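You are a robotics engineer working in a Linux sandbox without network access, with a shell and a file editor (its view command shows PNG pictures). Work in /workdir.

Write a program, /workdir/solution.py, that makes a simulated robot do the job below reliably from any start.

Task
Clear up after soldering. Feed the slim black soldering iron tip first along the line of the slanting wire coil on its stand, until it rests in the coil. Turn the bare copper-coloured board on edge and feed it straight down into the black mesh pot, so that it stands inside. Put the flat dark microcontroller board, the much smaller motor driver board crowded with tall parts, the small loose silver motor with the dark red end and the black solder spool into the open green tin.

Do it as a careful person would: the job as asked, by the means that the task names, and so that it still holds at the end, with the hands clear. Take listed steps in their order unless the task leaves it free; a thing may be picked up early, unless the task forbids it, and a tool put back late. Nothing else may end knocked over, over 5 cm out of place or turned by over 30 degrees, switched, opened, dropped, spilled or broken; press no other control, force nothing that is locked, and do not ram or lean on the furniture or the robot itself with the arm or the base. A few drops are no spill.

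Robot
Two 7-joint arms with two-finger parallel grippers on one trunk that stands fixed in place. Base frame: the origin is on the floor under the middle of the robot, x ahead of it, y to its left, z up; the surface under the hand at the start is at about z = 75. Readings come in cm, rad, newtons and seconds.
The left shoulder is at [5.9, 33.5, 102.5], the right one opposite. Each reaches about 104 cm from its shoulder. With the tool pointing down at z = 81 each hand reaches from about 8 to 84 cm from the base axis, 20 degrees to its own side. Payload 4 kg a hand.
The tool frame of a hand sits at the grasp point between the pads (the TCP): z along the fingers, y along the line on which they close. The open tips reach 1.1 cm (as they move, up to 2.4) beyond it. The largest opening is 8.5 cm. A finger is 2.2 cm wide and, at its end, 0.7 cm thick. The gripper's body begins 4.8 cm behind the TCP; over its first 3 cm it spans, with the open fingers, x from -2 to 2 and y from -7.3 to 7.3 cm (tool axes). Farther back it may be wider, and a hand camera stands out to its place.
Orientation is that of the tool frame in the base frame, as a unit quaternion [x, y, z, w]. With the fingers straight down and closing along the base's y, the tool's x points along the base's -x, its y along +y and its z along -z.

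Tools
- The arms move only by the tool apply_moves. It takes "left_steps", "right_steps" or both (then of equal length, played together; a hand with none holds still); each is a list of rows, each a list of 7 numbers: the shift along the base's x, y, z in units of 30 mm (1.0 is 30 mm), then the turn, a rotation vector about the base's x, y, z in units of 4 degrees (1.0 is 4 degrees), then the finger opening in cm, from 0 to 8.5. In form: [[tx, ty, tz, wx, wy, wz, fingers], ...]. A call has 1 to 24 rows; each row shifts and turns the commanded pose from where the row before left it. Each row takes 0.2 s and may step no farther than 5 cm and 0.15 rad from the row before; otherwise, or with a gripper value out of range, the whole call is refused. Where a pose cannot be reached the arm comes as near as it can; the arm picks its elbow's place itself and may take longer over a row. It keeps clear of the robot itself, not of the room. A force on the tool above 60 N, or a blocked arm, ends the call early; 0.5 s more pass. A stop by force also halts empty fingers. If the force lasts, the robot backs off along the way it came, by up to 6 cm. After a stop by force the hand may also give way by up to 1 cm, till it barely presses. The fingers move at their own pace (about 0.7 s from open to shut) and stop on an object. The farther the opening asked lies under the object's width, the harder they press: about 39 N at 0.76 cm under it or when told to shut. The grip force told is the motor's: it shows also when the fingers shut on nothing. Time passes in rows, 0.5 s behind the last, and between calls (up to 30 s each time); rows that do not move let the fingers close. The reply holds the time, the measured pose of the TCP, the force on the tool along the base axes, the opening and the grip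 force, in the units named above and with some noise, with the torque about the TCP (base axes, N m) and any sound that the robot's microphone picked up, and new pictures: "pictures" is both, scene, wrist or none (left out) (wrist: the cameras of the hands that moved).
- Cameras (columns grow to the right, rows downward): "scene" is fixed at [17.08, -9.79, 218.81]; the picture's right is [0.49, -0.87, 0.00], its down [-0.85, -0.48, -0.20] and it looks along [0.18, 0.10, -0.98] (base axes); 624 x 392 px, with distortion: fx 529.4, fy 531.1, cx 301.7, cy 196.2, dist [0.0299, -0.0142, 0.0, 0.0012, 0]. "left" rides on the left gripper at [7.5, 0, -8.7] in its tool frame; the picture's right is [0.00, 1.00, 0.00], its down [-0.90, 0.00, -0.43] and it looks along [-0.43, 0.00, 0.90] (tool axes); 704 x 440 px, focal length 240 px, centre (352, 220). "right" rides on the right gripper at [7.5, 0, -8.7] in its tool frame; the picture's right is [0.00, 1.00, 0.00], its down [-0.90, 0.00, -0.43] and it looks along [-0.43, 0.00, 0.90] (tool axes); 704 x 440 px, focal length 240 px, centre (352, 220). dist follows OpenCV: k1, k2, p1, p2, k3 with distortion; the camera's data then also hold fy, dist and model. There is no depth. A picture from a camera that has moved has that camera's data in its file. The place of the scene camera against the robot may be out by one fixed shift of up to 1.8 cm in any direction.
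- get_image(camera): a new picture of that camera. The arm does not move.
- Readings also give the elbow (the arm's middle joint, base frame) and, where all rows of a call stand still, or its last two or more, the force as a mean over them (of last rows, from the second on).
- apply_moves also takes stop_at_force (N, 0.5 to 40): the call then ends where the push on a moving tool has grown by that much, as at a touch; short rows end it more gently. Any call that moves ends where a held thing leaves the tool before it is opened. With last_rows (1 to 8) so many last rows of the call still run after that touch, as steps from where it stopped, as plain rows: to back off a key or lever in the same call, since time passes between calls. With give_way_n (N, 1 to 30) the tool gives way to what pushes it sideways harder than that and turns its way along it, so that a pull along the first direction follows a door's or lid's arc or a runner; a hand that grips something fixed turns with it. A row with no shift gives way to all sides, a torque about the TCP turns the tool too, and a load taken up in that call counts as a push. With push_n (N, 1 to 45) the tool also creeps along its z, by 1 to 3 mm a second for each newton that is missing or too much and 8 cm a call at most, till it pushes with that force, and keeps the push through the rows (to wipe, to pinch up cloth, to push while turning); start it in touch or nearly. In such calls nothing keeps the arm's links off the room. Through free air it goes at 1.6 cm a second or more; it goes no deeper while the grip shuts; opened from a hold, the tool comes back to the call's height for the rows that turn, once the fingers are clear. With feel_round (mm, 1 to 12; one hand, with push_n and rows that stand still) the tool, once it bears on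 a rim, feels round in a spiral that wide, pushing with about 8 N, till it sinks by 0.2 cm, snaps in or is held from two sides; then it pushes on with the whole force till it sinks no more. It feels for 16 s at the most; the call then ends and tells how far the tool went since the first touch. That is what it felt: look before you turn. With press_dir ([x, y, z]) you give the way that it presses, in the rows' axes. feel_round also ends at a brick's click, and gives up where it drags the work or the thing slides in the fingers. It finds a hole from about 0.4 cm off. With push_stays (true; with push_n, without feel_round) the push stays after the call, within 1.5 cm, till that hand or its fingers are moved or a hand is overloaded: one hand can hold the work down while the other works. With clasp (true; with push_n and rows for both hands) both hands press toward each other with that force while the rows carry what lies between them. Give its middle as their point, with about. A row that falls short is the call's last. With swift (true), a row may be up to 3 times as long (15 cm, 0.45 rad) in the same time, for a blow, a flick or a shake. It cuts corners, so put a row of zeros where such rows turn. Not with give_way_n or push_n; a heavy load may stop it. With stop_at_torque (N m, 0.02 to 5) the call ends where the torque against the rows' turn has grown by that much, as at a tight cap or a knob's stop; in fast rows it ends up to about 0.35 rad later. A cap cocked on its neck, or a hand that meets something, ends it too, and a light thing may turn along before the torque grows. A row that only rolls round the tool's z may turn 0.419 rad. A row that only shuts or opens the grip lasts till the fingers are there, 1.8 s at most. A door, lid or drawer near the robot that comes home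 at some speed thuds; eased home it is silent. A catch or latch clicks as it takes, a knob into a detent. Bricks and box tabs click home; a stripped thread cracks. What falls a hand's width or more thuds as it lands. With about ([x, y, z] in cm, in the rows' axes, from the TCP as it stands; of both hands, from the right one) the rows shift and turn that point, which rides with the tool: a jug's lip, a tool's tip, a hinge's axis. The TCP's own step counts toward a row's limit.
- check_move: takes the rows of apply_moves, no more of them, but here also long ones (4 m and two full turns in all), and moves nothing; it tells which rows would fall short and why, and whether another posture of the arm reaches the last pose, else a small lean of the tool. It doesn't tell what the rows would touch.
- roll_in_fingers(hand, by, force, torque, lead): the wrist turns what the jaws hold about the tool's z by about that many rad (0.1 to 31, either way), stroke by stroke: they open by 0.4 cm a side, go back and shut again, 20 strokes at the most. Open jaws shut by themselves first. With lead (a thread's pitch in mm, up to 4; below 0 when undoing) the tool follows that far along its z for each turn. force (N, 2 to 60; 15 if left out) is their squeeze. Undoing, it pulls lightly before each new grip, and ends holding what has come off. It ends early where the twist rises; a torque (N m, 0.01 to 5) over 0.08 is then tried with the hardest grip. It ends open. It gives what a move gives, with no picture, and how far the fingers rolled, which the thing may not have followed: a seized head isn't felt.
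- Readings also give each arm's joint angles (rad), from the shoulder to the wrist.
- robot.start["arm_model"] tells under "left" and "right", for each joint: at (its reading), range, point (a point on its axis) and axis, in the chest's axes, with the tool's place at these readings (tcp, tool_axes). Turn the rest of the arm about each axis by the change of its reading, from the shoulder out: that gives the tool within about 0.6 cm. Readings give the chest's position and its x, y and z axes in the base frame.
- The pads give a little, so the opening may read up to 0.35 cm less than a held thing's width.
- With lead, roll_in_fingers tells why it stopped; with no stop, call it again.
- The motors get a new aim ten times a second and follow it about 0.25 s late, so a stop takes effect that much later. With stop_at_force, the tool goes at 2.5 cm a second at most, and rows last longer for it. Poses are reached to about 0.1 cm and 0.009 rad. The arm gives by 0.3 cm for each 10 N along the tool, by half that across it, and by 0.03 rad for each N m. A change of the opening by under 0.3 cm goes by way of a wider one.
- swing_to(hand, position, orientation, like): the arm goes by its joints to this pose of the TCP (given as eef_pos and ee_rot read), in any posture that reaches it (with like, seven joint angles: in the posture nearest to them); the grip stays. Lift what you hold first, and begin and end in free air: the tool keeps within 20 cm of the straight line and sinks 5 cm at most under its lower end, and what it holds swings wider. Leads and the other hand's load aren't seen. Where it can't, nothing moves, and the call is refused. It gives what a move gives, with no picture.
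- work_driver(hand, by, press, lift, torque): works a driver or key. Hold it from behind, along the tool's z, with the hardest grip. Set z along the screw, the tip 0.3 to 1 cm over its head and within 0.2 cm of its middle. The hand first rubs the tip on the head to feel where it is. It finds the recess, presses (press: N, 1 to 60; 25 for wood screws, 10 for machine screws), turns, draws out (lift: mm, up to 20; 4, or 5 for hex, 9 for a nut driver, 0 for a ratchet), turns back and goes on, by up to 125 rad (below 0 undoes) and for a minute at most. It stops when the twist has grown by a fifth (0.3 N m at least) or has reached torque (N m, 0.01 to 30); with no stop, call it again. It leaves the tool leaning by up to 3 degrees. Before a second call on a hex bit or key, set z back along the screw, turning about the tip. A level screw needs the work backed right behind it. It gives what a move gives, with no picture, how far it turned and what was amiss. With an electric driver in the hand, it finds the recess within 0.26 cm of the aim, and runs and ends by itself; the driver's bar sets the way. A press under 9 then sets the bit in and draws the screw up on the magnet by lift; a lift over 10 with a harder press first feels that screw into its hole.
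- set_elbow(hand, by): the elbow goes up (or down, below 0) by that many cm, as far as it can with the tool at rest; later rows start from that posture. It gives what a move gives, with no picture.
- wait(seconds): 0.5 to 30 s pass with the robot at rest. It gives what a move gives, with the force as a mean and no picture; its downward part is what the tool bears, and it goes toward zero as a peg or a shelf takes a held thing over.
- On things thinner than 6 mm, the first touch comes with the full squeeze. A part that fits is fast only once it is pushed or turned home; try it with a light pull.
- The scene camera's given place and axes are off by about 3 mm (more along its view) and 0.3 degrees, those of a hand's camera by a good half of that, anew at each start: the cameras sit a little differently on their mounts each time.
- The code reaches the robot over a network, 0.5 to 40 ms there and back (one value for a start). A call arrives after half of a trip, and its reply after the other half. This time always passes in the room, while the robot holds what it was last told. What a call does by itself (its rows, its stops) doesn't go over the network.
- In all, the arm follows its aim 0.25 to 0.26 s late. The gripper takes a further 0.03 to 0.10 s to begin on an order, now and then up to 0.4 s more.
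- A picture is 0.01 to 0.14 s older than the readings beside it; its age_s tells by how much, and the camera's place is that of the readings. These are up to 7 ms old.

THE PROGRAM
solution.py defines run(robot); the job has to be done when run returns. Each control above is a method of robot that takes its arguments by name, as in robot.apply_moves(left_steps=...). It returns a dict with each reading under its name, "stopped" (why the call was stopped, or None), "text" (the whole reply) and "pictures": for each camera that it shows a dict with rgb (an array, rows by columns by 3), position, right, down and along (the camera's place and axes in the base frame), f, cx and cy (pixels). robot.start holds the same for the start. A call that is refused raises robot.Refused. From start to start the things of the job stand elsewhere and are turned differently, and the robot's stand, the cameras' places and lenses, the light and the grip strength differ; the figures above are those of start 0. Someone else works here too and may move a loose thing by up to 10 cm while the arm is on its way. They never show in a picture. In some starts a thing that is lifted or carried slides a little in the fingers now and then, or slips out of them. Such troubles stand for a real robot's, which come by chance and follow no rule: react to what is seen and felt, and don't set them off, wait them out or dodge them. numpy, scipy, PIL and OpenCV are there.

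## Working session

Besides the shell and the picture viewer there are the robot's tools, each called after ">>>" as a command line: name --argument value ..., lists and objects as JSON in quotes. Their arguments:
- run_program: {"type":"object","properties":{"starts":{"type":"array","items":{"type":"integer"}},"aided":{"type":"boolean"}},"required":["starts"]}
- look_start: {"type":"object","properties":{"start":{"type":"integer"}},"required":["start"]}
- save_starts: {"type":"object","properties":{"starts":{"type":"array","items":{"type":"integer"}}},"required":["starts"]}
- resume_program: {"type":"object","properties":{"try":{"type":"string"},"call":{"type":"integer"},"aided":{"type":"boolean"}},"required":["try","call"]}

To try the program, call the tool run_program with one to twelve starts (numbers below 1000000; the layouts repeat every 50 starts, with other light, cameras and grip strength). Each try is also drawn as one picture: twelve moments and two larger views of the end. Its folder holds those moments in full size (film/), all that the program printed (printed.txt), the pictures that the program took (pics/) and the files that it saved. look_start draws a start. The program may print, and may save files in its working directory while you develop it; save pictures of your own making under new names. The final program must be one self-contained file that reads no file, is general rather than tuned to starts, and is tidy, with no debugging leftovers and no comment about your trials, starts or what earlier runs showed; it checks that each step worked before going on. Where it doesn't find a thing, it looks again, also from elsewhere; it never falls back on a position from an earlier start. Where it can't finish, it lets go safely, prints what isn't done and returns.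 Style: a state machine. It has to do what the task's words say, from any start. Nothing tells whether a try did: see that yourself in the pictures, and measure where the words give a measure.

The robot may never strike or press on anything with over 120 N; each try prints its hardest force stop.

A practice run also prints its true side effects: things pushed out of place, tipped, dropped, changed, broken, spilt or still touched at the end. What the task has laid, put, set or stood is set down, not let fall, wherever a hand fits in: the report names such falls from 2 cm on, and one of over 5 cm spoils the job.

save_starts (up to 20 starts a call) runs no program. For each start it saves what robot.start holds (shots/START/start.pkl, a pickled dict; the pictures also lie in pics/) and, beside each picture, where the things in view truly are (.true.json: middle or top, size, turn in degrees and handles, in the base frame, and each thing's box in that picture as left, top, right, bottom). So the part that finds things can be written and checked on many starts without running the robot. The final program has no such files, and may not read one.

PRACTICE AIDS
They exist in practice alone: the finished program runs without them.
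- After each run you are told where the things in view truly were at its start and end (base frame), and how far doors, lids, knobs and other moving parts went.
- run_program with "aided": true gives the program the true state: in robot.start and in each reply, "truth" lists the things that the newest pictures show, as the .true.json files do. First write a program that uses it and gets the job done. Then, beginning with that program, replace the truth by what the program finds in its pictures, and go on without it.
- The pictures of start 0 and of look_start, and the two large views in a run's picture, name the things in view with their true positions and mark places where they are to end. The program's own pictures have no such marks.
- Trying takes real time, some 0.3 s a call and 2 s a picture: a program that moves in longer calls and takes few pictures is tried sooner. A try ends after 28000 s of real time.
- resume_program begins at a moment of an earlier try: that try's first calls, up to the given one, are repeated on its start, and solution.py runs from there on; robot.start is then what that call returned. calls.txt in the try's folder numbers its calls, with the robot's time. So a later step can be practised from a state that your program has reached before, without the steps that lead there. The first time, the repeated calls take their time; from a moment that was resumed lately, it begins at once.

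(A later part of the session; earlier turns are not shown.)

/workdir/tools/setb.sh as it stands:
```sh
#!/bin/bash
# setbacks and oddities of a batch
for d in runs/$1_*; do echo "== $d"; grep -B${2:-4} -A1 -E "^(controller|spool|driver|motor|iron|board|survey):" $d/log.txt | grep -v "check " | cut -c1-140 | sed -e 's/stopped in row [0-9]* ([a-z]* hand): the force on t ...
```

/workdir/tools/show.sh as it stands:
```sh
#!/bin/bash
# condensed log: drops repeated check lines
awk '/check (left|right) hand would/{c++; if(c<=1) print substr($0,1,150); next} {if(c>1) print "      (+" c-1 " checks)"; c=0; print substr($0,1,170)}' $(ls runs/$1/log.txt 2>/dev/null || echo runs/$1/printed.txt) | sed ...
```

>>> run_program --starts '[68,69,71,73,74,75]' --aided true

```text
start 68: the program ran to its end; ended at 528 s after 380 calls; force stops 0; side effects: none; picture: runs/037_start68/film.png
truly, at the start (base frame, cm): cordless soldering iron middle [48.8, -8.8, 75.6], turned -90.0 degrees; iron stand coil top [67.0, -6.0, 76.2], turned -90.0 degrees; copper perfboard middle [67.2, -17.8, 75.1], turned 128.0 degrees; pen pot top [60.8, -44.8, 75.4], turned -112.0 degrees; microcontroller board middle [55.5, -1.5, 75.7], turned 99.0 degrees; battery tin top [53.9, 20.4, 75.4], turned -43.0 degrees; motor driver board middle [69.0, 8.9, 76.4], turned 114.0 degrees; small brushed motor middle [57.9, 40.4, 76.2], turned -88.0 degrees; solder spool middle [51.6, 43.9, 76.7], turned -75.0 degrees; battery tin middle [53.9, 20.4, 77.5], turned -43.0 degrees; iron stand middle [67.0, -8.0, 78.2], turned -90.0 degrees; pen pot middle [60.8, -44.8, 79.9], turned -112.0 degrees; data cable middle [77.6, -16.2, 75.3]; usb plug middle [82.3, -11.2, 75.4], turned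 17.0 degrees
truly, at the end (base frame, cm): cordless soldering iron middle [67.0, -8.8, 81.1], turned 18.0 degrees; iron stand coil top [66.9, -5.1, 76.2], turned -88.0 degrees; copper perfboard middle [60.9, -46.3, 78.6], turned 3.0 degrees; microcontroller board middle [56.9, 17.5, 76.1], turned 47.0 degrees; battery tin top [53.9, 20.4, 75.4], turned -43.0 degrees; motor driver board middle [50.6, 19.2, 76.8], turned -118.0 degrees; small brushed motor middle [54.4, 25.2, 76.5], turned -43.0 degrees; solder spool middle [50.2, 23.9, 77.1], turned -124.0 degrees; pen pot middle [60.8, -44.8, 79.9], turned -112.0 degrees; battery tin middle [53.9, 20.4, 77.5], turned -43.0 degrees
truly, parts that move: front left motor turns from 0 (shut) to 360 (open) degrees: 0 at the start, 0 to 0 on the way, 0 at the end; transmitter power switch slides from 0 (shut) to 8 (open) mm: 0 at the start, 0 to 0 on the way, 0 at the end; yaw trim slider slides from -8 (shut) to 8 (open) mm: -0 at the start, -0 to -0 on the way, -0 at the end; roll trim slider slides from -8 (shut) to 8 (open) mm: -0 at the start, -0 to -0 on the way, -0 at the end; pitch stick turns from 0 (shut) to 24 (open) degrees: 0 at the start, 0 to 0 on the way, 0 at the end; sprung minus contact slides from 0 (shut) to 5 (open) mm: -0 at the start, -0 to -0 on the way, -0 at the end; kitchen scale tare button slides from 0 (shut) to 2 (open) mm: -0 at the start, -0 to -0 on the way, -0 at the end; iron power switch slides from 0 (shut) to 6 (open) mm: 0 at the start, 0 to 0 on the way, 0 at the end
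setbacks {'iron': 1} done 6 cpu 101

start 69: the program ran to its end; ended at 749 s after 516 calls; force stops 0; side effects: none; picture: runs/037_start69/film.png
truly, at the start (base frame, cm): cordless soldering iron middle [48.8, -13.8, 75.6], turned -90.0 degrees; iron stand coil top [67.0, -11.0, 76.2], turned -90.0 degrees; copper perfboard middle [51.5, -39.5, 75.1], turned -27.0 degrees; pen pot top [51.1, -25.4, 75.4], turned -92.0 degrees; microcontroller board middle [47.9, 1.7, 75.7], turned -94.0 degrees; battery tin top [64.3, 12.5, 75.4], turned -77.0 degrees; motor driver board middle [59.6, -13.2, 76.4], turned -43.0 degrees; small brushed motor middle [46.3, 40.2, 76.2], turned -159.0 degrees; solder spool middle [57.9, 40.0, 76.7], turned -30.0 degrees; battery tin middle [64.3, 12.5, 77.5], turned -77.0 degrees; pen pot middle [51.1, -25.4, 79.9], turned -92.0 degrees; earphone splitter middle [76.6, 27.4, 75.3], turned 165.0 degrees; anticlockwise propeller middle [73.9, 53.5, 98.0], turned -90.0 degrees; front left motor middle [73.9, 53.5, 94.8], turned to 0.0 degrees (shut 0.0, open 360.0); iron stand middle [67.0, -13.0, 78.2], turned -90.0 degrees; round data plug middle [84.2, 3.2, 77.1], turned -14.0 degrees
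truly, at the end (base frame, cm): cordless soldering iron middle [67.0, -14.1, 81.1], turned 17.0 degrees; iron stand coil top [67.0, -10.3, 76.2], turned -90.0 degrees; copper perfboard middle [51.1, -27.1, 78.6], turned 179.0 degrees; pen pot top [51.1, -25.4, 75.4], turned -92.0 degrees; microcontroller board middle [65.2, 8.6, 76.1], turned -167.0 degrees; battery tin top [64.3, 12.5, 75.4], turned -77.0 degrees; motor driver board middle [66.9, 14.8, 76.8], turned -178.0 degrees; small brushed motor middle [69.4, 10.3, 76.5], turned 102.0 degrees; solder spool middle [63.1, 17.4, 77.1], turned -20.0 degrees; pen pot middle [51.1, -25.4, 79.9], turned -92.0 degrees; anticlockwise propeller middle [73.9, 53.5, 98.0], turned -90.0 degrees; front left motor middle [73.9, 53.5, 94.8], turned to 0.0 degrees (shut 0.0, open 360.0); iron power switch middle [66.2, -16.1, 83.3], slid to 0.0 (shut 0.0, open 0.6)
truly, parts that move: front left motor turns from 0 (shut) to 360 (open) degrees: 0 at the start, 0 to 0 on the way, 0 at the end; transmitter power switch slides from 0 (shut) to 8 (open) mm: 0 at the start, 0 to 0 on the way, 0 at the end; roll trim slider slides from -8 (shut) to 8 (open) mm: -0 at the start, -0 to -0 on the way, -0 at the end; pitch stick turns from 0 (shut) to 24 (open) degrees: 0 at the start, 0 to 0 on the way, 0 at the end; sprung minus contact slides from 0 (shut) to 5 (open) mm: -0 at the start, -0 to -0 on the way, -0 at the end; iron power switch slides from 0 (shut) to 6 (open) mm: 0 at the start, 0 to 0 on the way, 0 at the end; kitchen scale tare button slides from 0 (shut) to 2 (open) mm: -0 at the start, -0 to -0 on the way, -0 at the end; bind button slides from 0 (shut) to 2 (open) mm: -0 at the start, -0 to -0 on the way, -0 at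 the end
setbacks {'board': 3, 'driver': 3, 'motor': 2} done 6 cpu 127

start 71: the program ran to its end; ended at 438 s after 287 calls; force stops 0; side effects: none; picture: runs/037_start71/film.png
truly, at the start (base frame, cm): cordless soldering iron middle [48.8, -8.8, 75.6], turned -90.0 degrees; iron stand coil top [67.0, -6.0, 76.2], turned -90.0 degrees; copper perfboard middle [49.0, -29.1, 75.1], turned 9.0 degrees; pen pot top [65.7, -18.3, 75.4], turned 52.0 degrees; microcontroller board middle [53.8, -18.4, 75.7], turned 36.0 degrees; battery tin top [56.1, 20.8, 75.4], turned 56.0 degrees; motor driver board middle [54.8, -1.7, 76.4], turned -116.0 degrees; small brushed motor middle [66.2, 49.3, 76.2], turned -7.0 degrees; solder spool middle [58.2, 45.7, 76.7], turned -112.0 degrees; pen pot middle [65.7, -18.3, 79.9], turned 52.0 degrees; iron stand middle [67.0, -8.0, 78.2], turned -90.0 degrees; battery tin middle [56.1, 20.8, 77.5], turned 56.0 degrees; data cable middle [77.6, -16.2, 75.3]; usb plug middle [82.3, -11.2, 75.4], turned 17.0 degrees
truly, at the end (base frame, cm): cordless soldering iron middle [67.0, -8.9, 81.1], turned 17.0 degrees; iron stand coil top [67.1, -5.1, 76.2], turned -91.0 degrees; copper perfboard middle [66.9, -19.5, 78.6], turned 43.0 degrees; pen pot top [65.7, -18.3, 75.4], turned 52.0 degrees; microcontroller board middle [53.9, 17.7, 76.1], turned 147.0 degrees; battery tin top [56.1, 20.8, 75.4], turned 56.0 degrees; motor driver board middle [54.1, 25.4, 76.8], turned -126.0 degrees; small brushed motor middle [60.3, 20.2, 76.5], turned -47.0 degrees; solder spool middle [58.6, 25.0, 77.1], turned -57.0 degrees; anticlockwise propeller middle [73.9, 58.5, 98.0], turned -90.0 degrees; battery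 tin middle [56.1, 20.8, 77.5], turned 56.0 degrees; pen pot middle [65.7, -18.3, 79.9], turned 52.0 degrees
truly, parts that move: front left motor turns from 0 (shut) to 360 (open) degrees: 0 at the start, 0 to 0 on the way, 0 at the end; transmitter power switch slides from 0 (shut) to 8 (open) mm: 0 at the start, 0 to 0 on the way, 0 at the end; yaw trim slider slides from -8 (shut) to 8 (open) mm: -0 at the start, -0 to -0 on the way, -0 at the end; roll trim slider slides from -8 (shut) to 8 (open) mm: -0 at the start, -0 to -0 on the way, -0 at the end; pitch stick turns from 0 (shut) to 24 (open) degrees: 0 at the start, 0 to 0 on the way, 0 at the end; sprung minus contact slides from 0 (shut) to 5 (open) mm: -0 at the start, -0 to -0 on the way, -0 at the end; kitchen scale tare button slides from 0 (shut) to 2 (open) mm: -0 at the start, -0 to -0 on the way, -0 at the end; iron power switch slides from 0 (shut) to 6 (open) mm: 0 at the start, 0 to 0 on the way, 0 at the end
setbacks {} done 6 cpu 91

start 73: the program ran to its end; ended at 480 s after 327 calls; force stops 0; side effects: none; picture: runs/037_start73/film.png
truly, at the start (base frame, cm): cordless soldering iron middle [43.8, -8.8, 75.6], turned -90.0 degrees; iron stand coil top [62.0, -6.0, 76.2], turned -90.0 degrees; copper perfboard middle [44.3, -17.4, 75.1], turned 63.0 degrees; pen pot top [45.9, -42.5, 75.4], turned -76.0 degrees; microcontroller board middle [52.8, 1.4, 75.7], turned 175.0 degrees; battery tin top [51.6, 23.5, 75.4], turned -19.0 degrees; motor driver board middle [54.8, -11.5, 76.4], turned -66.0 degrees; small brushed motor middle [45.5, 36.9, 76.2], turned 75.0 degrees; solder spool middle [49.7, 47.4, 76.7], turned -58.0 degrees; battery tin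 middle [51.6, 23.5, 77.5], turned -19.0 degrees; pen pot middle [45.9, -42.5, 79.9], turned -76.0 degrees; iron stand middle [62.0, -8.0, 78.2], turned -90.0 degrees; data cable middle [72.6, -16.2, 75.3]; earphone splitter middle [71.6, 32.4, 75.3], turned 165.0 degrees
truly, at the end (base frame, cm): cordless soldering iron middle [61.9, -9.1, 81.1], turned 16.0 degrees; iron stand coil top [61.9, -5.3, 76.2], turned -90.0 degrees; copper perfboard middle [46.0, -44.4, 78.6], turned 0.0 degrees; pen pot top [45.9, -42.5, 75.4], turned -76.0 degrees; microcontroller board middle [55.3, 21.9, 76.1], turned -108.0 degrees; battery tin top [51.6, 23.5, 75.4], turned -19.0 degrees; motor driver board middle [51.3, 27.9, 76.8], turned 102.0 degrees; small brushed motor middle [49.8, 22.3, 76.5], turned 71.0 degrees; solder spool middle [46.7, 25.4, 77.1], turned -163.0 degrees; pen pot middle [45.9, -42.5, 79.9], turned -76.0 degrees; anticlockwise propeller middle [68.9, 58.5, 98.0], turned -90.0 degrees; front left motor middle [68.9, 58.5, 94.8], turned to 0.0 degrees (shut 0.0, open 360.0); battery tin middle [51.6, 23.5, 77.5], turned -19.0 degrees; iron power switch middle [61.1, -11.1, 83.3], slid to 0.0 (shut 0.0, open 0.6); earphone splitter middle [71.6, 32.4, 75.3], turned 165.0 degrees
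truly, parts that move: front left motor turns from 0 (shut) to 360 (open) degrees: 0 at the start, 0 to 0 on the way, 0 at the end; transmitter power switch slides from 0 (shut) to 8 (open) mm: 0 at the start, 0 to 0 on the way, 0 at the end; roll trim slider slides from -8 (shut) to 8 (open) mm: -0 at the start, -0 to -0 on the way, -0 at the end; pitch stick turns from 0 (shut) to 24 (open) degrees: 0 at the start, 0 to 0 on the way, 0 at the end; roll gimbal turns from 0 (shut) to 24 (open) degrees: -0 at the start, -0 to -0 on the way, -0 at the end; kitchen scale tare button slides from 0 (shut) to 2 (open) mm: -0 at the start, -0 to -0 on the way, -0 at the end; sprung minus contact slides from 0 (shut) to 5 (open) mm: -0 at the start, -0 to -0 on the way, -0 at the end; iron power switch slides from 0 (shut) to 6 (open) mm: 0 at the start, 0 to 0 on the way, 0 at the end
setbacks {} done 6 cpu 94

start 74: the program ran to its end; ended at 481 s after 322 calls; force stops 0; side effects: none; picture: runs/037_start74/film.png
truly, at the start (base frame, cm): cordless soldering iron middle [43.8, -3.8, 75.6], turned -90.0 degrees; iron stand coil top [62.0, -1.0, 76.2], turned -90.0 degrees; copper perfboard middle [62.0, -14.9, 75.1], turned 48.0 degrees; pen pot top [46.0, -18.7, 75.4], turned 10.0 degrees; microcontroller board middle [44.1, 14.9, 75.7], turned 77.0 degrees; battery tin top [61.6, 22.4, 75.4], turned -9.0 degrees; motor driver board middle [48.7, 22.5, 76.4], turned -62.0 degrees; small brushed motor middle [43.0, 57.0, 76.2], turned -88.0 degrees; solder spool middle [43.2, 47.7, 76.7], turned 164.0 degrees; battery tin middle [61.6, 22.4, 77.5], turned -9.0 degrees; anticlockwise propeller middle [68.9, 63.5, 98.0], turned -90.0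 degrees; front left motor middle [68.9, 63.5, 94.8], turned to 0.0 degrees (shut 0.0, open 360.0); earphone splitter middle [71.6, 37.4, 75.3], turned 165.0 degrees; iron power switch middle [40.8, -3.0, 75.3], slid to 0.0 (shut 0.0, open 0.6); pen pot middle [46.0, -18.7, 79.9], turned 10.0 degrees; clockwise propeller middle [89.1, 38.4, 98.0], turned -90.0 degrees
truly, at the end (base frame, cm): cordless soldering iron middle [61.9, -4.2, 81.1], turned 18.0 degrees; iron stand coil top [61.9, -0.4, 76.2], turned -90.0 degrees; copper perfboard middle [46.0, -20.5, 78.6], turned 0.0 degrees; pen pot top [46.0, -18.7, 75.4], turned 10.0 degrees; microcontroller board middle [65.7, 21.7, 76.1], turned 81.0 degrees; battery tin top [61.6, 22.4, 75.4], turned -9.0 degrees; motor driver board middle [59.1, 18.6, 76.8], turned 159.0 degrees; small brushed motor middle [60.9, 25.5, 76.5], turned -99.0 degrees; solder spool middle [56.6, 23.3, 77.1], turned 151.0 degrees; pen pot middle [46.0, -18.7, 79.9], turned 10.0 degrees; anticlockwise propeller middle [68.9, 63.5, 98.0], turned -90.0 degrees; battery tin middle [61.6, 22.4, 77.5], turned -9.0 degrees
truly, parts that move: front left motor turns from 0 (shut) to 360 (open) degrees: 0 at the start, 0 to 0 on the way, 0 at the end; iron power switch slides from 0 (shut) to 6 (open) mm: 0 at the start, 0 to 0 on the way, 0 at the end; pitch stick turns from 0 (shut) to 24 (open) degrees: 0 at the start, 0 to 0 on the way, 0 at the end; transmitter power switch slides from 0 (shut) to 8 (open) mm: 0 at the start, 0 to 0 on the way, 0 at the end; roll trim slider slides from -8 (shut) to 8 (open) mm: -0 at the start, -0 to -0 on the way, -0 at the end; yaw trim slider slides from -8 (shut) to 8 (open) mm: -0 at the start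, -0 to -0 on the way, -0 at the end; kitchen scale tare button slides from 0 (shut) to 2 (open) mm: -0 at the start, -0 to -0 on the way, -0 at the end; sprung minus contact slides from 0 (shut) to 5 (open) mm: -0 at the start, -0 to -0 on the way, -0 at the end
setbacks {} done 6 cpu 93

start 75: the program ran to its end; ended at 471 s after 319 calls; force stops 0; side effects: none; picture: runs/037_start75/film.png
truly, at the start (base frame, cm): cordless soldering iron middle [38.8, -13.8, 75.6], turned -90.0 degrees; iron stand coil top [57.0, -11.0, 76.2], turned -90.0 degrees; copper perfboard middle [40.9, -34.2, 75.1], turned -55.0 degrees; pen pot top [51.4, -47.5, 75.4], turned -144.0 degrees; microcontroller board middle [38.3, -3.4, 75.7], turned -64.0 degrees; battery tin top [46.4, 18.4, 75.4], turned -120.0 degrees; motor driver board middle [51.5, -11.8, 76.4], turned -93.0 degrees; small brushed motor middle [39.6, 46.8, 76.2], turned -68.0 degrees; solder spool middle [46.9, 34.0, 76.7], turned 58.0 degrees; battery tin middle [46.4, 18.4, 77.5], turned -120.0 degrees; transmitter power switch middle [74.6, 8.9, 81.0], slid to 0.0 (shut 0.0, open 0.8); earphone splitter middle [66.6, 27.4, 75.3], turned 165.0 degrees; round data plug middle [74.2, 3.2, 77.1], turned -14.0 degrees; pitch stick middle [82.8, 7.5, 82.2], turned to 0.0 degrees (shut 0.0, open 24.0); iron power switch middle [35.8, -13.0, 75.3], slid to 0.0 (shut 0.0, open 0.6); iron stand middle [57.0, -13.0, 78.2], turned -90.0 degrees
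truly, at the end (base frame, cm): cordless soldering iron middle [56.9, -13.9, 81.1], turned 16.0 degrees; iron stand coil top [56.9, -10.1, 76.2], turned -90.0 degrees; copper perfboard middle [51.4, -49.3, 78.6], turned 0.0 degrees; pen pot top [51.4, -47.5, 75.4], turned -144.0 degrees; microcontroller board middle [44.0, 15.0, 76.1], turned -30.0 degrees; battery tin top [46.4, 18.4, 75.4], turned -120.0 degrees; motor driver board middle [44.2, 20.8, 76.8], turned -44.0 degrees; small brushed motor middle [50.6, 18.0, 76.5], turned -120.0 degrees; solder spool middle [48.9, 22.7, 77.1], turned 77.0 degrees; anticlockwise propeller middle [63.9, 53.5, 98.0], turned -90.0 degrees; front left motor middle [63.9, 53.5, 94.8], turned to 0.0 degrees (shut 0.0, open 360.0); pen pot middle [51.4, -47.5, 79.9], turned -144.0 degrees; iron power switch middle [56.1, -15.9, 83.3], slid to 0.0 (shut 0.0, open 0.6); battery tin middle [46.4, 18.4, 77.5], turned -120.0 degrees; bench brush middle [70.0, -51.0, 76.4], turned -80.0 degrees
truly, parts that move: transmitter power switch slides from 0 (shut) to 8 (open) mm: 0 at the start, 0 to 0 on the way, 0 at the end; pitch stick turns from 0 (shut) to 24 (open) degrees: 0 at the start, 0 to 0 on the way, 0 at the end; iron power switch slides from 0 (shut) to 6 (open) mm: 0 at the start, 0 to 0 on the way, 0 at the end; front left motor turns from 0 (shut) to 360 (open) degrees: 0 at the start, 0 to 0 on the way, 0 at the end; roll gimbal turns from 0 (shut) to 24 (open) degrees: -0 at the start, -0 to -0 on the way, -0 at the end; front right motor turns from 0 (shut) to 360 (open) degrees: -0 at the start, -0 to -0 on the way, -0 at the end; yaw trim slider slides from -8 (shut) to 8 (open) mm: -0 at the start, -0 to -0 on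 the way, -0 at the end; kitchen scale tare button slides from 0 (shut) to 2 (open) mm: -0 at the start, -0 to -0 on the way, -0 at the end
setbacks {} done 6 cpu 95
```

```bash
cd /workdir; cp prog.py dev/prog_037.py; tools/setb.sh 037 6
```

```text
== runs/037_start68
   [118] spot r2.5 v1 iron#4 0.64 seen 0.96 [48.7  -8.73 75.  ] 0 err [-0.1   0.07] 0.4
   [121] spot r2.5 v1 iron#4 0.65 seen 0.97 [48.68 -8.7  75.  ] 0 err [-0.12  0.1 ] 0.1
   [124] spot r2.5 v1 iron#4 0.61 seen 0.95 [48.65 -8.81 75.  ] 1 err [-0.15 -0.01] 0.6
   TRUTH cordless soldering iron [48.8, -8.8, 75.6] -> [52.0, -17.1, 75.6] -107.0 90
   [133] fingers left -0.10 w0.0 g22.5 F[0.1, -0.9, -0.6] p[47.77 -8.73 77.58] z[ 0. -0. -1.] az1
   [134] fingers left 2.80 w2.82 g0.0 F[0.8, -0.4, 0.2] p[47.77 -8.73 77.58] z[ 0. -0. -1.] az1
iron: the fingers missed the iron
[134] recover iron/iron t=168.1 cpu=71
 [265] lean 20.002381172892786; [343] covered True; [375] covered True;
== runs/037_start69
   [144] spot r2.5 v1 board#1 0.98 seen 0.97 [ 51.49 -39.53  75.  ] 152 err [-0.01 -0.03] -0.6
   [147] spot r2.5 v1 board#1 0.98 seen 0.97 [ 51.5  -39.54  75.  ] 153 err [-0.   -0.04] -0.5
   [154] 220.3 right STOP p[51.62, -39.21, 77.19] F[-0.5, -0.1, -0.3] w5.76
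   [155] fingers right 3.70 w4.97 g26.9 F[-0.9, -0.8, 3.7] p[ 51.66 -39.22  77.36] z[ 0.15  0.3  -0.94] az63
   [156] HELD board off [-0.49  0.7   1.73] 0.0 w 3.75 z 76.8
   [156] 223.1 right stopped in row 5 (right hand): the held thing left the tool; p[51.59, -39.17, 79.17] F[-0.3, 0.7, -0.4] w3.75
board: the board left the fingers
[156] recover board/board t=223.1 cpu=71
--
   TRUTH copper perfboard [52.1, -39.7, 75.1] -> [51.9, -40.8, 75.1] -27.0 0
   [176] spot r2.5 v1 board#1 0.99 seen 0.68 [ 52.01 -40.46  75.  ] 153 err [0.11 0.54] 0.5
   TRUTH copper perfboard [51.9, -41.0, 75.1] -> [50.6, -48.4, 75.1] -27.0 0
   [182] 252.8 right STOP p[52.0, -40.88, 77.21] F[-1.1, 0.2, 0.8] w5.74
   [183] fingers right 3.70 w3.61 g1.8 F[-0.9, 0.7, 6.8] p[ 52.   -40.76  77.52] z[-0.15 -0.3  -0.94] az63
   [184] fingers right 5.70 w5.7 g0.0 F[-0.3, -0.4, 0.9] p[ 52.   -40.74  77.53] z[-0.15 -0.3  -0.94] az63
board: the fingers missed the board
[184] recover board/board t=256.3 cpu=72
board: no grasp has room
[185] recover board/board t=258.8 cpu=72
--
[328] take_part driver/driver t=473.7 cpu=85
   [331] spot r2.5 v1 driver#6 0.77 seen 0.97 [ 59.61 -13.24  75.  ] -44 err [ 0.01 -0.04] -1.2
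   [334] spot r2.5 v1 driver#6 0.80 seen 0.97 [ 59.57 -13.23  75.  ] -44 err [-0.03 -0.03] -1.1
   [341] fingers left 1.00 w1.97 g21.8 F[0.2, 0.5, 0.1] p[ 58.77 -12.52  77.87] z[ 0.15 -0.14 -0.98] az-44
   [342] HELD driver off [-1.02  0.39  4.57] 0.0 w 1.04 z 79.7
   [342] 493.8 left stopped in row 9 (left hand): the held thing left the tool;  p[58.84, -12.64, 82.6] F[0.1, 0.7, 0.1] w1.04
driver: the driver left the fingers
[342] recover driver/driver t=493.8 cpu=88
--
[358] take_part driver/driver t=513.7 cpu=93
   [363] spot r2.5 v1 driver#6 0.81 seen 0.97 [ 59.29 -13.63  75.  ] -62 err [-0.01 -0.03] -0.6
   [366] spot r2.5 v1 driver#6 0.83 seen 0.97 [ 59.26 -13.54  75.  ] -63 err [-0.04  0.06] -2.2
   [373] fingers left 1.00 w1.92 g20.6 F[-0.3, -0.3, 1.6] p[ 58.84 -12.85  77.97] z[ 0.1  -0.19 -0.98] az-63
   [374] HELD driver off [0.19 0.14 0.01] 0.8 w 1.92 z 81.3
[374] place_part driver/driver t=540.7 cpu=96
driver: no clear way for the left hand
[374] recover driver/driver t=540.7 cpu=96
--
[380] take_part driver/driver t=550.7 cpu=97
   [383] spot r2.5 v1 driver#6 0.83 seen 0.97 [ 57.99 -12.17  75.  ] -74 err [-0.11  0.03] -0.1
   [386] spot r2.5 v1 driver#6 0.85 seen 0.97 [ 58.03 -12.13  75.  ] -76 err [-0.07  0.07] -2.2
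   [394] fingers left 1.00 w1.95 g22.2 F[-0.3, -0.3, 2.4] p[ 57.9  -11.33  77.7 ] z[ 0.   -0.01 -1.  ] az-76
   [395] HELD driver off [ 0.06  0.11 -0.03] 0.8 w 1.95 z 81.3
[395] place_part driver/driver t=569.8 cpu=100
driver: no clear way for the left hand
[395] recover driver/driver t=569.8 cpu=100
--
   [443] fingers left 1.10 w2.37 g26.6 F[0.1, -0.4, -0.4] p[46.25 40.33 77.76] z[ 0.   -0.01 -1.  ] az-71
   [444] HELD motor off [ 0.03 -0.03  0.  ] 0.9 w 2.37 z 81.3
   [450] 649.8 left STOP p[55.96, 38.0, 77.76] F[-0.4, 0.6, 0.1] w2.37
   TRUTH small brushed motor [56.0, 38.0, 76.2] -> [55.7, 37.8, 76.1] -150.0 22
   [451] fingers left 2.97 w2.94 g0.1 F[-0.4, -0.6, -0.1] p[55.95 38.   77.76] z[ 0.01 -0.01 -1.  ] az-60
   [455] spot r2.5 v1 motor#7 0.87 seen 0.97 [55.6  37.87 75.  ] -150 err [-0.1   0.07] -0.5
motor: no grasp has room
[455] recover motor/motor t=654.7 cpu=110
--
   [462] spot r2.5 v1 motor#7 0.82 seen 0.96 [55.56 37.81 75.  ] -151 err [-0.14  0.01] -1.0
   [469] fingers left 1.10 w2.18 g25.1 F[-0.1, 0.4, -1.0] p[55.47 37.84 77.5 ] z[-0.    0.01 -1.  ] az-61
   [470] HELD motor off [-0.03  0.04  0.13] 23.0 w 2.18 z 81.4
   [474] 682.1 left STOP p[55.9, 38.24, 77.48] F[0.1, 0.6, 0.3] w2.18
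   [475] fingers left 2.78 w2.82 g0.1 F[0.0, -0.5, 0.7] p[55.9  38.23 77.48] z[-0.    0.01 -1.  ] az-60
   [479] spot r2.5 v1 motor#7 0.89 seen 0.97 [55.91 38.15 75.  ] -150 err [-0.09 -0.05] 0.1
motor: no grasp has room
[479] recover motor/motor t=687.0 cpu=116
 [273] lean 16.7178139198159; [508] covered True; [511] covered True;
== runs/037_start71
 [186] lean 18.27735840783428;
== runs/037_start73
 [192] lean 15.35947515947737;
== runs/037_start74
 [211] lean 17.903140071865533;
== runs/037_start75
 [217] lean 15.983630590970861; [289] covered True; [314] covered True;
```

```bash
cd /workdir && tools/show.sh 037_start69 | sed -n '/\[140\]/,$p' | cut -c1-150 | head -150
```

```text
(no output)
```

View /workdir/runs/037_start69/film.png

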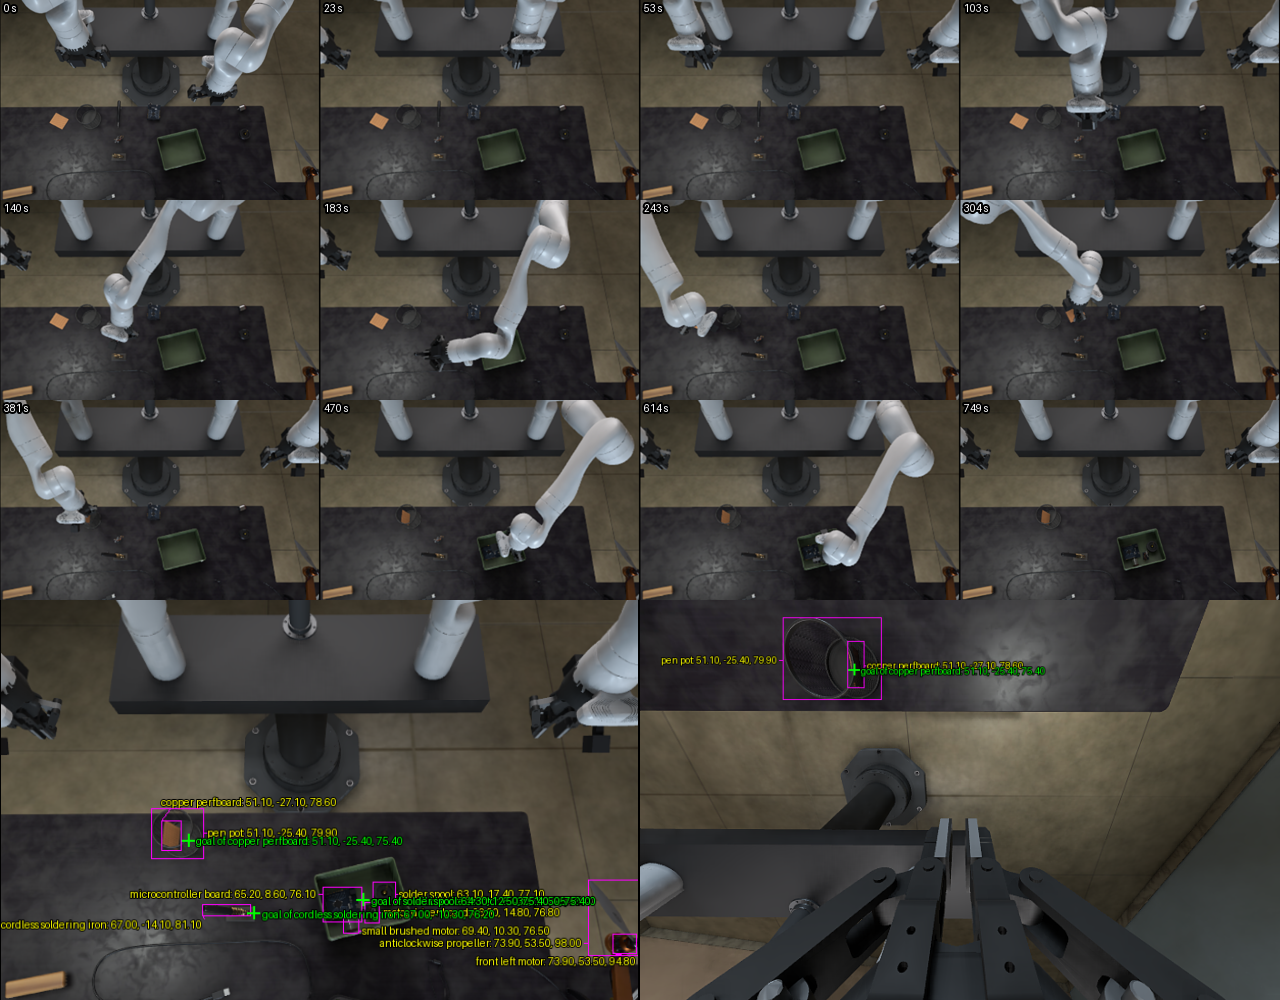

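```bash
cd /workdir && tools/show.sh 037_start69 | awk -F'[][]' '{ if ($2+0>=140 && $2+0<600) f=1; if (f) print }' | cut -c1-150 | grep -v "spot r2.5 v1 \(tin\|pot\)" | head -190
```

```text
   [144] spot r2.5 v1 board#1 0.98 seen 0.97 [ 51.49 -39.53  75.  ] 152 err [-0.01 -0.03] -0.6
   [147] spot r2.5 v1 board#1 0.98 seen 0.97 [ 51.5  -39.54  75.  ] 153 err [-0.   -0.04] -0.5
   [154] 220.3 right STOP p[51.62, -39.21, 77.19] F[-0.5, -0.1, -0.3] w5.76
   [155] fingers right 3.70 w4.97 g26.9 F[-0.9, -0.8, 3.7] p[ 51.66 -39.22  77.36] z[ 0.15  0.3  -0.94] az63
   [156] HELD board off [-0.49  0.7   1.73] 0.0 w 3.75 z 76.8
   [156] 223.1 right stopped in row 5 (right hand): the held thing left the tool; p[51.59, -39.17, 79.17] F[-0.3, 0.7, -0.4] w3.75
board: the board left the fingers
[156] recover board/board t=223.1 cpu=71
[157] find_lost board/board t=225.0 cpu=71
   [170] spot r3 v2 board#1 0.99 seen 0.99 [ 52.13 -39.75  75.  ] 153 err [ 0.03 -0.05] 0.3
[170] move_aside board/board t=239.7 cpu=72
   [173] spot r2.5 v1 board#1 0.99 seen 0.94 [ 52.13 -39.74  75.  ] 153 err [ 0.03 -0.04] 0.2
   TRUTH copper perfboard [52.1, -39.7, 75.1] -> [51.9, -40.8, 75.1] -27.0 0
   [176] spot r2.5 v1 board#1 0.99 seen 0.68 [ 52.01 -40.46  75.  ] 153 err [0.11 0.54] 0.5
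   TRUTH copper perfboard [51.9, -41.0, 75.1] -> [50.6, -48.4, 75.1] -27.0 0
   [182] 252.8 right stopped in row 12 (right hand): the force on the tool change p[52.0, -40.88, 77.21] F[-1.1, 0.2, 0.8] w5.74
   [183] fingers right 3.70 w3.61 g1.8 F[-0.9, 0.7, 6.8] p[ 52.   -40.76  77.52] z[-0.15 -0.3  -0.94] az63
   [184] fingers right 5.70 w5.7 g0.0 F[-0.3, -0.4, 0.9] p[ 52.   -40.74  77.53] z[-0.15 -0.3  -0.94] az63
board: the fingers missed the board
[184] recover board/board t=256.3 cpu=72
board: no grasp has room
[185] recover board/board t=258.8 cpu=72
[186] move_aside board/board t=260.5 cpu=72
   [189] spot r2.5 v1 board#1 0.76 seen 0.54 [ 50.66 -48.35  75.  ] 154 err [0.06 0.05] 0.7
   [193] spot r2.5 v1 board#1 0.96 seen 0.94 [ 50.51 -48.54  75.  ] 153 err [-0.09 -0.14] 0.1
   [196] spot r2.5 v1 board#1 0.96 seen 0.79 [ 50.57 -48.55  75.  ] 153 err [-0.03 -0.15] -0.1
   [202] 282.1 right stopped in row 10 (right hand): the force on the tool change p[50.84, -48.12, 77.23] F[-1.0, -0.6, 1.2] w5.7
   [203] fingers right 3.70 w4.9 g26.2 F[-0.8, -0.1, 4.3] p[ 50.84 -48.15  77.38] z[ 0.16  0.3  -0.94] az-117
   [204] HELD board off [-0.07 -0.04  0.08] -0.1 w 4.9 z 81.2
   [214] 312.6 right STOP p[50.28, -14.36, 77.4] F[-0.1, -0.6, 0.5] w4.94
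   [215] fingers right 5.54 w5.6 g0.1 F[-0.1, -0.5, -0.3] p[ 50.18 -14.37  77.4 ] z[ 0.17 -0.29 -0.94] az120
   [219] spot r2.5 v1 board#1 0.99 seen 0.97 [ 50.1  -14.09  75.  ] 30 err [ 0.   -0.09] -0.1
[219] take_board board/board t=318.9 cpu=75
   [225] spot r2.5 v1 board#1 0.99 seen 0.97 [ 50.05 -14.02  75.  ] 30 err [-0.05 -0.02] 0.0
   [228] spot r2.5 v1 board#1 0.99 seen 0.97 [ 50.07 -14.06  75.  ] 30 err [-0.03 -0.06] -0.0
   [236] 342.4 left STOP p[50.27, -14.43, 77.19] F[-0.2, 0.3, -0.1] w5.76
   [237] fingers left 3.70 w4.97 g26.8 F[0.7, 2.0, 3.6] p[ 50.36 -14.4   77.37] z[ 0.17 -0.3  -0.94] az-60
   [238] HELD board off [ 0.04  0.01 -0.04] -0.0 w 4.97 z 77.8
[238] hand_over board/board t=345.2 cpu=76
   [249] fingers right 0.00 w0.16 g20.5 F[0.0, 0.0, 0.2] p[ 59.97 -13.42  84.47] z[ 0.    0.77 -0.64] az0
   [250] HELD board off [ 0.03  0.03 -0.05] 0.2 w 0.16 z 81.5
   [250] fingers left 6.47 w6.51 g0.1 F[0.5, 0.8, 0.3] p[59.97 -8.83 83.63] z[-0.   -0.87 -0.5 ] az-90
[251] feed_board board/board t=364.6 cpu=77
   [256] HELD board off [ 0.03 -0.02  0.26] 0.3 w 0.16 z 89.6
   [260] 385.5 right stopped in row 18 (right hand): the force on the tool change p[51.08, -25.8, 83.46] F[0.4, 0.6, 0.1] w0.16
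   [261] fingers right 0.80 w0.82 g0.0 F[0.5, 0.6, 0.5] p[ 51.07 -25.8   83.46] z[-0.01 -0.08 -1.  ] az-0
   TRUTH copper perfboard [51.0, -26.0, 78.7] -> [51.0, -26.9, 78.7] 180.0 82
[264] check_board board/board t=392.4 cpu=78
   [273] spot r2.5 v3 pot#2 0.58 seen 0.99 [ 51.14 -25.36  75.  ] 2 err [0.04 0.04] -0.4
   [273] lean 16.7178139198159
[273] take_part controller/controller t=401.1 cpu=79
   [278] spot r2.5 v1 controller#5 0.70 seen 0.97 [47.86  1.65 75.  ] -94 err [-0.04 -0.05] 0.3
   [281] spot r2.5 v1 controller#5 0.67 seen 0.96 [47.81  1.6  75.  ] -94 err [-0.09 -0.1 ] -0.1
   [289] fingers left 4.30 w5.46 g26.8 F[-0.2, -1.0, 2.3] p[48.07  1.61 77.22] z[ 0.  0. -1.] az-4
   [290] HELD controller off [ 0.15 -0.01  0.02] 0.5 w 5.46 z 81.2
[290] place_part controller/controller t=424.0 cpu=80
   [293] in_place tin True
   [298] 436.4 left STOP p[65.19, 8.47, 77.66] F[0.6, -0.1, 0.2] w5.46
   [299] fingers left 6.06 w6.07 g0.1 F[-0.5, 1.6, -1.4] p[65.19  8.47 77.65] z[ 0.   -0.01 -1.  ] az-77
[300] check_part controller/controller t=440.2 cpu=81
   [303] spot r3.5 v1 controller#5 0.47 seen 0.97 [65.13  8.72 75.4 ] -167 err [-0.07  0.12] 0.2
[303] take_part spool/spool t=441.6 cpu=82
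   [306] spot r2.5 v1 spool#8 0.86 seen 0.97 [57.87 40.01 75.  ] 5 err [-0.03  0.01] -0.1
   [309] spot r2.5 v1 spool#8 0.83 seen 0.96 [57.86 40.01 75.  ] 5 err [-0.04  0.01] -0.5
   [315] fingers left 3.10 w4.36 g27.0 F[0.5, -0.5, 0.8] p[57.88 39.9  77.62] z[-0.01 -0.   -1.  ] az-87
   [316] HELD spool off [-0.   -0.03  0.01] -0.0 w 4.36 z 81.2
[316] place_part spool/spool t=457.9 cpu=83
   [319] in_place tin True
   [323] 468.9 left STOP p[63.12, 17.3, 78.02] F[-0.4, -0.1, -0.1] w4.36
   [324] fingers left 4.96 w5.04 g0.0 F[0.5, 0.0, 0.3] p[63.12 17.3  78.03] z[ 0.  0. -1.] az-77
[325] check_part spool/spool t=472.7 cpu=83
   [328] spot r3.5 v1 spool#8 0.79 seen 0.97 [63.08 17.4  75.4 ] -0 err [-0.02  0.  ] -0.2
[328] take_part driver/driver t=473.7 cpu=85
   [331] spot r2.5 v1 driver#6 0.77 seen 0.97 [ 59.61 -13.24  75.  ] -44 err [ 0.01 -0.04] -1.2
   [334] spot r2.5 v1 driver#6 0.80 seen 0.97 [ 59.57 -13.23  75.  ] -44 err [-0.03 -0.03] -1.1
   [341] fingers left 1.00 w1.97 g21.8 F[0.2, 0.5, 0.1] p[ 58.77 -12.52  77.87] z[ 0.15 -0.14 -0.98] az-44
   [342] HELD driver off [-1.02  0.39  4.57] 0.0 w 1.04 z 79.7
   [342] 493.8 left stopped in row 9 (left hand): the held thing left the tool;  p[58.84, -12.64, 82.6] F[0.1, 0.7, 0.1] w1.04
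driver: the driver left the fingers
[342] recover driver/driver t=493.8 cpu=88
[343] find_lost driver/driver t=495.6 cpu=88
   [358] spot r3 v2 driver#6 0.64 seen 0.99 [ 59.28 -13.69  75.  ] -61 err [-0.02 -0.09] 0.2
[358] take_part driver/driver t=513.7 cpu=93
   [363] spot r2.5 v1 driver#6 0.81 seen 0.97 [ 59.29 -13.63  75.  ] -62 err [-0.01 -0.03] -0.6
   [366] spot r2.5 v1 driver#6 0.83 seen 0.97 [ 59.26 -13.54  75.  ] -63 err [-0.04  0.06] -2.2
   [373] fingers left 1.00 w1.92 g20.6 F[-0.3, -0.3, 1.6] p[ 58.84 -12.85  77.97] z[ 0.1  -0.19 -0.98] az-63
   [374] HELD driver off [0.19 0.14 0.01] 0.8 w 1.92 z 81.3
[374] place_part driver/driver t=540.7 cpu=96
driver: no clear way for the left hand
[374] recover driver/driver t=540.7 cpu=96
   [378] 546.9 left STOP p[57.69, -11.24, 77.98] F[0.2, 0.3, 0.6] w1.92
   [379] fingers left 2.52 w2.53 g0.0 F[1.1, -0.2, 0.4] p[ 57.68 -11.25  77.97] z[ 0.1  -0.18 -0.98] az-60
[380] take_part driver/driver t=550.7 cpu=97
   [383] spot r2.5 v1 driver#6 0.83 seen 0.97 [ 57.99 -12.17  75.  ] -74 err [-0.11  0.03] -0.1
   [386] spot r2.5 v1 driver#6 0.85 seen 0.97 [ 58.03 -12.13  75.  ] -76 err [-0.07  0.07] -2.2
   [394] fingers left 1.00 w1.95 g22.2 F[-0.3, -0.3, 2.4] p[ 57.9  -11.33  77.7 ] z[ 0.   -0.01 -1.  ] az-76
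   [395] HELD driver off [ 0.06  0.11 -0.03] 0.8 w 1.95 z 81.3
[395] place_part driver/driver t=569.8 cpu=100
driver: no clear way for the left hand
[395] recover driver/driver t=569.8 cpu=100
   [400] 577.6 left STOP p[57.48, -9.32, 77.7] F[-0.3, 0.9, 0.1] w1.95
   [401] fingers left 2.55 w2.52 g0.0 F[-1.6, -0.6, -0.2] p[57.48 -9.32 77.7 ] z[ 0.   -0.01 -1.  ] az-60
[402] take_part driver/driver t=581.5 cpu=101
   [405] spot r2.5 v1 driver#6 0.85 seen 0.97 [ 57.76 -10.11  75.  ] -72 err [-0.04  0.09] -0.4
   [408] spot r2.5 v1 driver#6 0.86 seen 0.97 [ 57.78 -10.03  75.  ] -75 err [-0.02  0.17] -2.5
   [416] fingers left 1.00 w1.94 g21.9 F[0.2, 0.6, 2.2] p[57.5  -9.27 77.68] z[ 0. -0. -1.] az-74
   [417] HELD driver off [0.16 0.04 0.03] 0.9 w 1.94 z 81.3
[417] place_part driver/driver t=600.9 cpu=103
   [420] in_place tin True
   [423] 612.5 left STOP p[67.84, 14.89, 78.08] F[0.1, 0.2, 1.1] w1.94
   [424] fingers left 2.54 w2.53 g0.1 F[0.3, -0.3, -0.1] p[67.84 14.89 78.08] z[-0. -0. -1.] az-166
[425] check_part driver/driver t=616.6 cpu=104
   [428] spot r3.5 v1 driver#6 0.64 seen 0.97 [66.97 14.88 75.4 ] -180 err [0.07 0.08] -1.6
[428] move_aside motor/motor t=619.2 cpu=107
   [431] spot r2.5 v1 motor#7 0.83 seen 0.97 [46.22 40.28 75.  ] -160 err [-0.08  0.08] -0.5
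   [434] spot r2.5 v1 motor#7 0.71 seen 0.96 [46.22 40.31 75.  ] -161 err [-0.08  0.11] -2.2
   [443] fingers left 1.10 w2.37 g26.6 F[0.1, -0.4, -0.4] p[46.25 40.33 77.76] z[ 0.   -0.01 -1.  ] az-71
   [444] HELD motor off [ 0.03 -0.03  0.  ] 0.9 w 2.37 z 81.3
   [450] 649.8 left STOP p[55.96, 38.0, 77.76] F[-0.4, 0.6, 0.1] w2.37
   TRUTH small brushed motor [56.0, 38.0, 76.2] -> [55.7, 37.8, 76.1] -150.0 22
   [451] fingers left 2.97 w2.94 g0.1 F[-0.4, -0.6, -0.1] p[55.95 38.   77.76] z[ 0.01 -0.01 -1.  ] az-60
   [455] spot r2.5 v1 motor#7 0.87 seen 0.97 [55.6  37.87 75.  ] -150 err [-0.1   0.07] -0.5
motor: no grasp has room
[455] recover motor/motor t=654.7 cpu=110
[456] move_aside motor/motor t=658.6 cpu=112
   [459] spot r2.5 v1 motor#7 0.84 seen 0.97 [55.62 37.8  75.  ] -151 err [-0.08  0.  ] -1.2
   [462] spot r2.5 v1 motor#7 0.82 seen 0.96 [55.56 37.81 75.  ] -151 err [-0.14  0.01] -1.0
   [469] fingers left 1.10 w2.18 g25.1 F[-0.1, 0.4, -1.0] p[55.47 37.84 77.5 ] z[-0.    0.01 -1.  ] az-61
   [470] HELD motor off [-0.03  0.04  0.13] 23.0 w 2.18 z 81.4
   [474] 682.1 left STOP p[55.9, 38.24, 77.48] F[0.1, 0.6, 0.3] w2.18
   [475] fingers left 2.78 w2.82 g0.1 F[0.0, -0.5, 0.7] p[55.9  38.23 77.48] z[-0.    0.01 -1.  ] az-60
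   [479] spot r2.5 v1 motor#7 0.89 seen 0.97 [55.91 38.15 75.  ] -150 err [-0.09 -0.05] 0.1
motor: no grasp has room
[479] recover motor/motor t=687.0 cpu=116
[480] take_part motor/motor t=690.8 cpu=117
   [484] spot r2.5 v1 motor#7 0.94 seen 0.97 [55.97 38.11 75.  ] -150 err [-0.03 -0.09] 0.4
   [487] spot r2.5 v1 motor#7 0.88 seen 0.97 [55.99 38.16 75.  ] -149 err [-0.01 -0.04] 1.2
   [493] fingers left 1.10 w2.32 g26.9 F[0.3, -0.1, 0.6] p[55.87 37.57 78.17] z[ 0.04  0.27 -0.96] az120
   [494] HELD motor off [ 0.   -0.02  0.12] 22.8 w 2.32 z 81.2
[494] place_part motor/motor t=715.8 cpu=120
   [498] in_place tin True
   [503] 731.3 left STOP p[68.85, 10.53, 78.57] F[0.5, 0.4, 0.9] w2.32
   [504] fingers left 2.92 w2.86 g0.1 F[0.0, -0.1, 0.0] p[68.85 10.52 78.57] z[ 0.25 -0.12 -0.96] az12
[505] check_part motor/motor t=735.1 cpu=121
   [508] spot r3.5 v1 motor#7 0.39 seen 0.97 [69.31 10.25 75.4 ] 103 err [-0.09 -0.05] 1.1
   [508] covered True
[508] review motor/motor t=736.4 cpu=122
   [511] spot r3.5 v1 controller#5 0.59 seen 0.97 [65.17  8.62 75.4 ] -167 err [-0.03  0.02] 0.1
   [511] spot r3.5 v1 spool#8 0.74 seen 0.97 [63.08 17.4  75.4 ] 4 err [-0.02  0.  ] -0.3
   [511] spot r3.5 v1 driver#6 0.74 seen 0.97 [66.94 14.7  75.4 ] 179 err [ 0.04 -0.1 ] -3.4
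   [511] spot r3.5 v1 motor#7 0.40 seen 0.97 [69.29 10.25 75.4 ] 102 err [-0.11 -0.05] 0.3
   [511] covered True
   [514] spot r12 v1 stand#3 0.81 seen 0.97 [ 66.9  -12.41  75.  ] -90 err [-0.1  -0.11] -0.0
   [514] shift handle [-0.01 -0.08] 0.84
[514] finish motor/motor t=743.9 cpu=126
All done.
END copper perfboard [51.1, -27.1, 78.6] 179.0 77
END cordless soldering iron [67.0, -14.1, 81.1] 17.0 38
```

```bash
cd /workdir && cat tools/snap.py; cat tools/plan.py | head -80; cat tools/ik.py | head -60
```

```text
from tools.eye import *
import solution as S
from tools.plan import Fake,put,desc
def snap(run,call):
    sn=pickle.load(open(f'runs/{run}/snaps.pkl','rb')); k=max(c for c in sn if c<=call); j=S.Job(Fake()); S.restore(j,sn[k][1]); return j
def topview(j,extra=None):
    im=np.full((900,700,3),30,np.uint8); px=lambda p:(int(350-p[1]*5),int(900-(p[0]-20)*5*2)) 
    px=lambda p:(int(350-p[1]*5.4),int(500-(p[0]-20)*5.4))
    im=im[:500]
    c=j.world.clutter
    for p in c[np.argsort(c[:,2])]: cv2.circle(im,px(p),1,[int(v) for v in cv2.applyColorMap(np.uint8([[np.clip((p[2]-75)*10,0,255)]]),cv2.COLORMAP_JET)[0,0]],-1)
    for m in j.world.things.values():
        for p in m.pose.apply(S.SURFACES[m.model]): cv2.circle(im,px(p),0,(255,255,255),-1)
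    for p in j.world.free_spots: cv2.circle(im,px(p),0,(0,160,0),-1)
    return im
if __name__=='__main__':
    ims=[topview(snap(*[a.split(':')[0],int(a.split(':')[1])])) for a in sys.argv[1:]]
    cv2.imwrite('v/top.png',mont(ims,2))
# offline dry run of the planner on true layouts
from tools.eye import *
from tools.lay2 import layout
class Fake:
    class Refused(Exception): pass
    start={'left_eef_pos':[40,42,106],'right_eef_pos':[40,-42,106],'left_ee_rot':[1,0,0,0],'right_ee_rot':[1,0,0,0],'left_grip_width':3,'right_grip_width':3,'left_joint angles':[0]*7,'right_joint angles':[0]*7}
    def check_move(s,**k): return {}
def put(h,p): h.readings[h.side+'_eef_pos']=p.p; h.readings[h.side+'_ee_rot']=Rotation.from_matrix(p.R).as_quat()
def desc(h,g,m):
    t=m.pose@g.tool; return f'{h.side[0]}{h.azimuth(t):.0f} p{np.degrees(np.arcsin(t.R[2,0])):.0f} r{np.degrees(np.arcsin(t.R[2,1])):.0f}'+(f' w{g.width}' if g.cost>=1.5 else '')
def clutter():
    c,_=pickle.load(open('runs/026_start4/clutter.pkl','rb')); c=c[cKDTree(c).query_ball_point(c,3.0,return_length=True)>20]
    m=model_of('propeller'); return np.vstack([c,standing(63.9,58.5,28.5).apply(SURFACES[m])])
def dry(s,seed=0):
    T=layout(s); J=Job(Fake()); W=J.world; t0=time.time(); rng=np.random.default_rng(seed)
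    if 'pen pot' not in T and 'pen pot_top' in T: T['pen pot']=dict(centre=T['pen pot_top']['top'],yaw=0)
    if any(v not in T for v in TR.values()): return print(s,'incomplete')
    for n in TR: W.things[n]=Match(model_of(n),standing(*tpose(T,n)),1)
    dx,dy=W.things['iron'].pose.p[:2]-(38.8,-8.8)
    W.clutter=clutter()+(dx,dy,0)
    among=cv2.convexHull(np.array([m.pose.p[:2] for m in W.things.values()],np.float32))
    W.free_spots=np.array([q for q in itertools.product(np.arange(36.0,60+dx,2),np.arange(-30.0,45,2)) if cv2.pointPolygonTest(among,q,True)>1.0])
    o=f'{s}: '
    for _ in range(20):
        try: st=J.choose().__name__
        except Trouble as e: o+=f'TROUBLE {J.step} {e}; '; J.setbacks[J.step]+=1; continue
        n=J.subject
        if st=='review': break
        if st=='choose': continue
        m=W.things[n]
        if st=='move_aside':
            J.set_aside.add(n); w=next(J.aside_ways(n,J.hands),None)
            if not w: o+=f'NOASIDE {n}; '; continue
            pl=next(J.handy_places(w[0],load_of(m,w[1]),m.pose.p)); W.things[n]=Match(m.model,pl,1); o+=f'ASIDE {n} {desc(*w,m)} {np.linalg.norm(pl.p-m.pose.p):.0f}cm; '; continue
        c,(h,g)=next(J.ways(n,[J.hand])); J.done.add(n)
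        if c>1.5 or n in PARTS and abs(g.tool.R[2,2])<0.95: o+=f'{n[:3]} {c:.1f} {desc(h,g,m)}'
        else: o+=n[:1]
        if n=='iron': W.things[n]=W.seated_iron()
        elif n=='board': del W.things[n]
        else:
            pc,pl=next(W.tin_places(h,load_of(m,g))); W.things[n]=Match(m.model,pl.shifted([*rng.normal(0,0.15,2),0]),1)
            if pc>3.0 or pl.p[2]>76 or n=="controller": o+=' @%.1f,%.1f,%.1f c%.1f'%(*W.things['tin'].pose.local(pl.p),pc)
        o+='; '
    print(o,f'{time.time()-t0:.0f}s',flush=True)
if __name__=='__main__':
    for s in sys.argv[1:]: dry(int(s))
from tools.eye import *
import glob
S=pickle.load(open(sorted(glob.glob('shots/*/start.pkl'))[0],'rb'))
AM=S['arm_model']; CH=np.array(S['chest position'])
def fk(side,q,full=False):
    m=AM[side]; T=Pose(np.zeros(3)); pts=[]; axes=[]
    for a,p,q0,qi in zip(m['axis'],m['point'],m['at'],q):
        p=np.array(p); pts.append(T.apply(p)+CH); axes.append(T.R@unit(a)); R=turn(a,np.degrees(qi-q0)); T=T@Pose(p-R@p,R)
    u,_,v=np.linalg.svd(np.array(m['tool_axes']).T); t=(T@Pose(np.array(m['tcp']),u@v)).shifted(CH)
    return (t,np.array(pts),np.array(axes)) if full else t
def follow(side,q,poses,free=False):
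    q=np.array(q,float); lo,hi=np.array(AM[side]['range']).T
    for g in poses:
        for _ in range(8):
            t,P,A=fk(side,q,True); e=np.r_[(g.p-t.p)/30,Rotation.from_matrix(g.R@t.R.T).as_rotvec()]
            J=np.vstack([np.cross(A,t.p-P).T/30,A.T]); q=q+J.T@np.linalg.solve(J@J.T+1e-4*np.eye(6),e)
            if not free: q=np.clip(q,lo,hi)
    return q,fk(side,q).gap(poses[-1])
```

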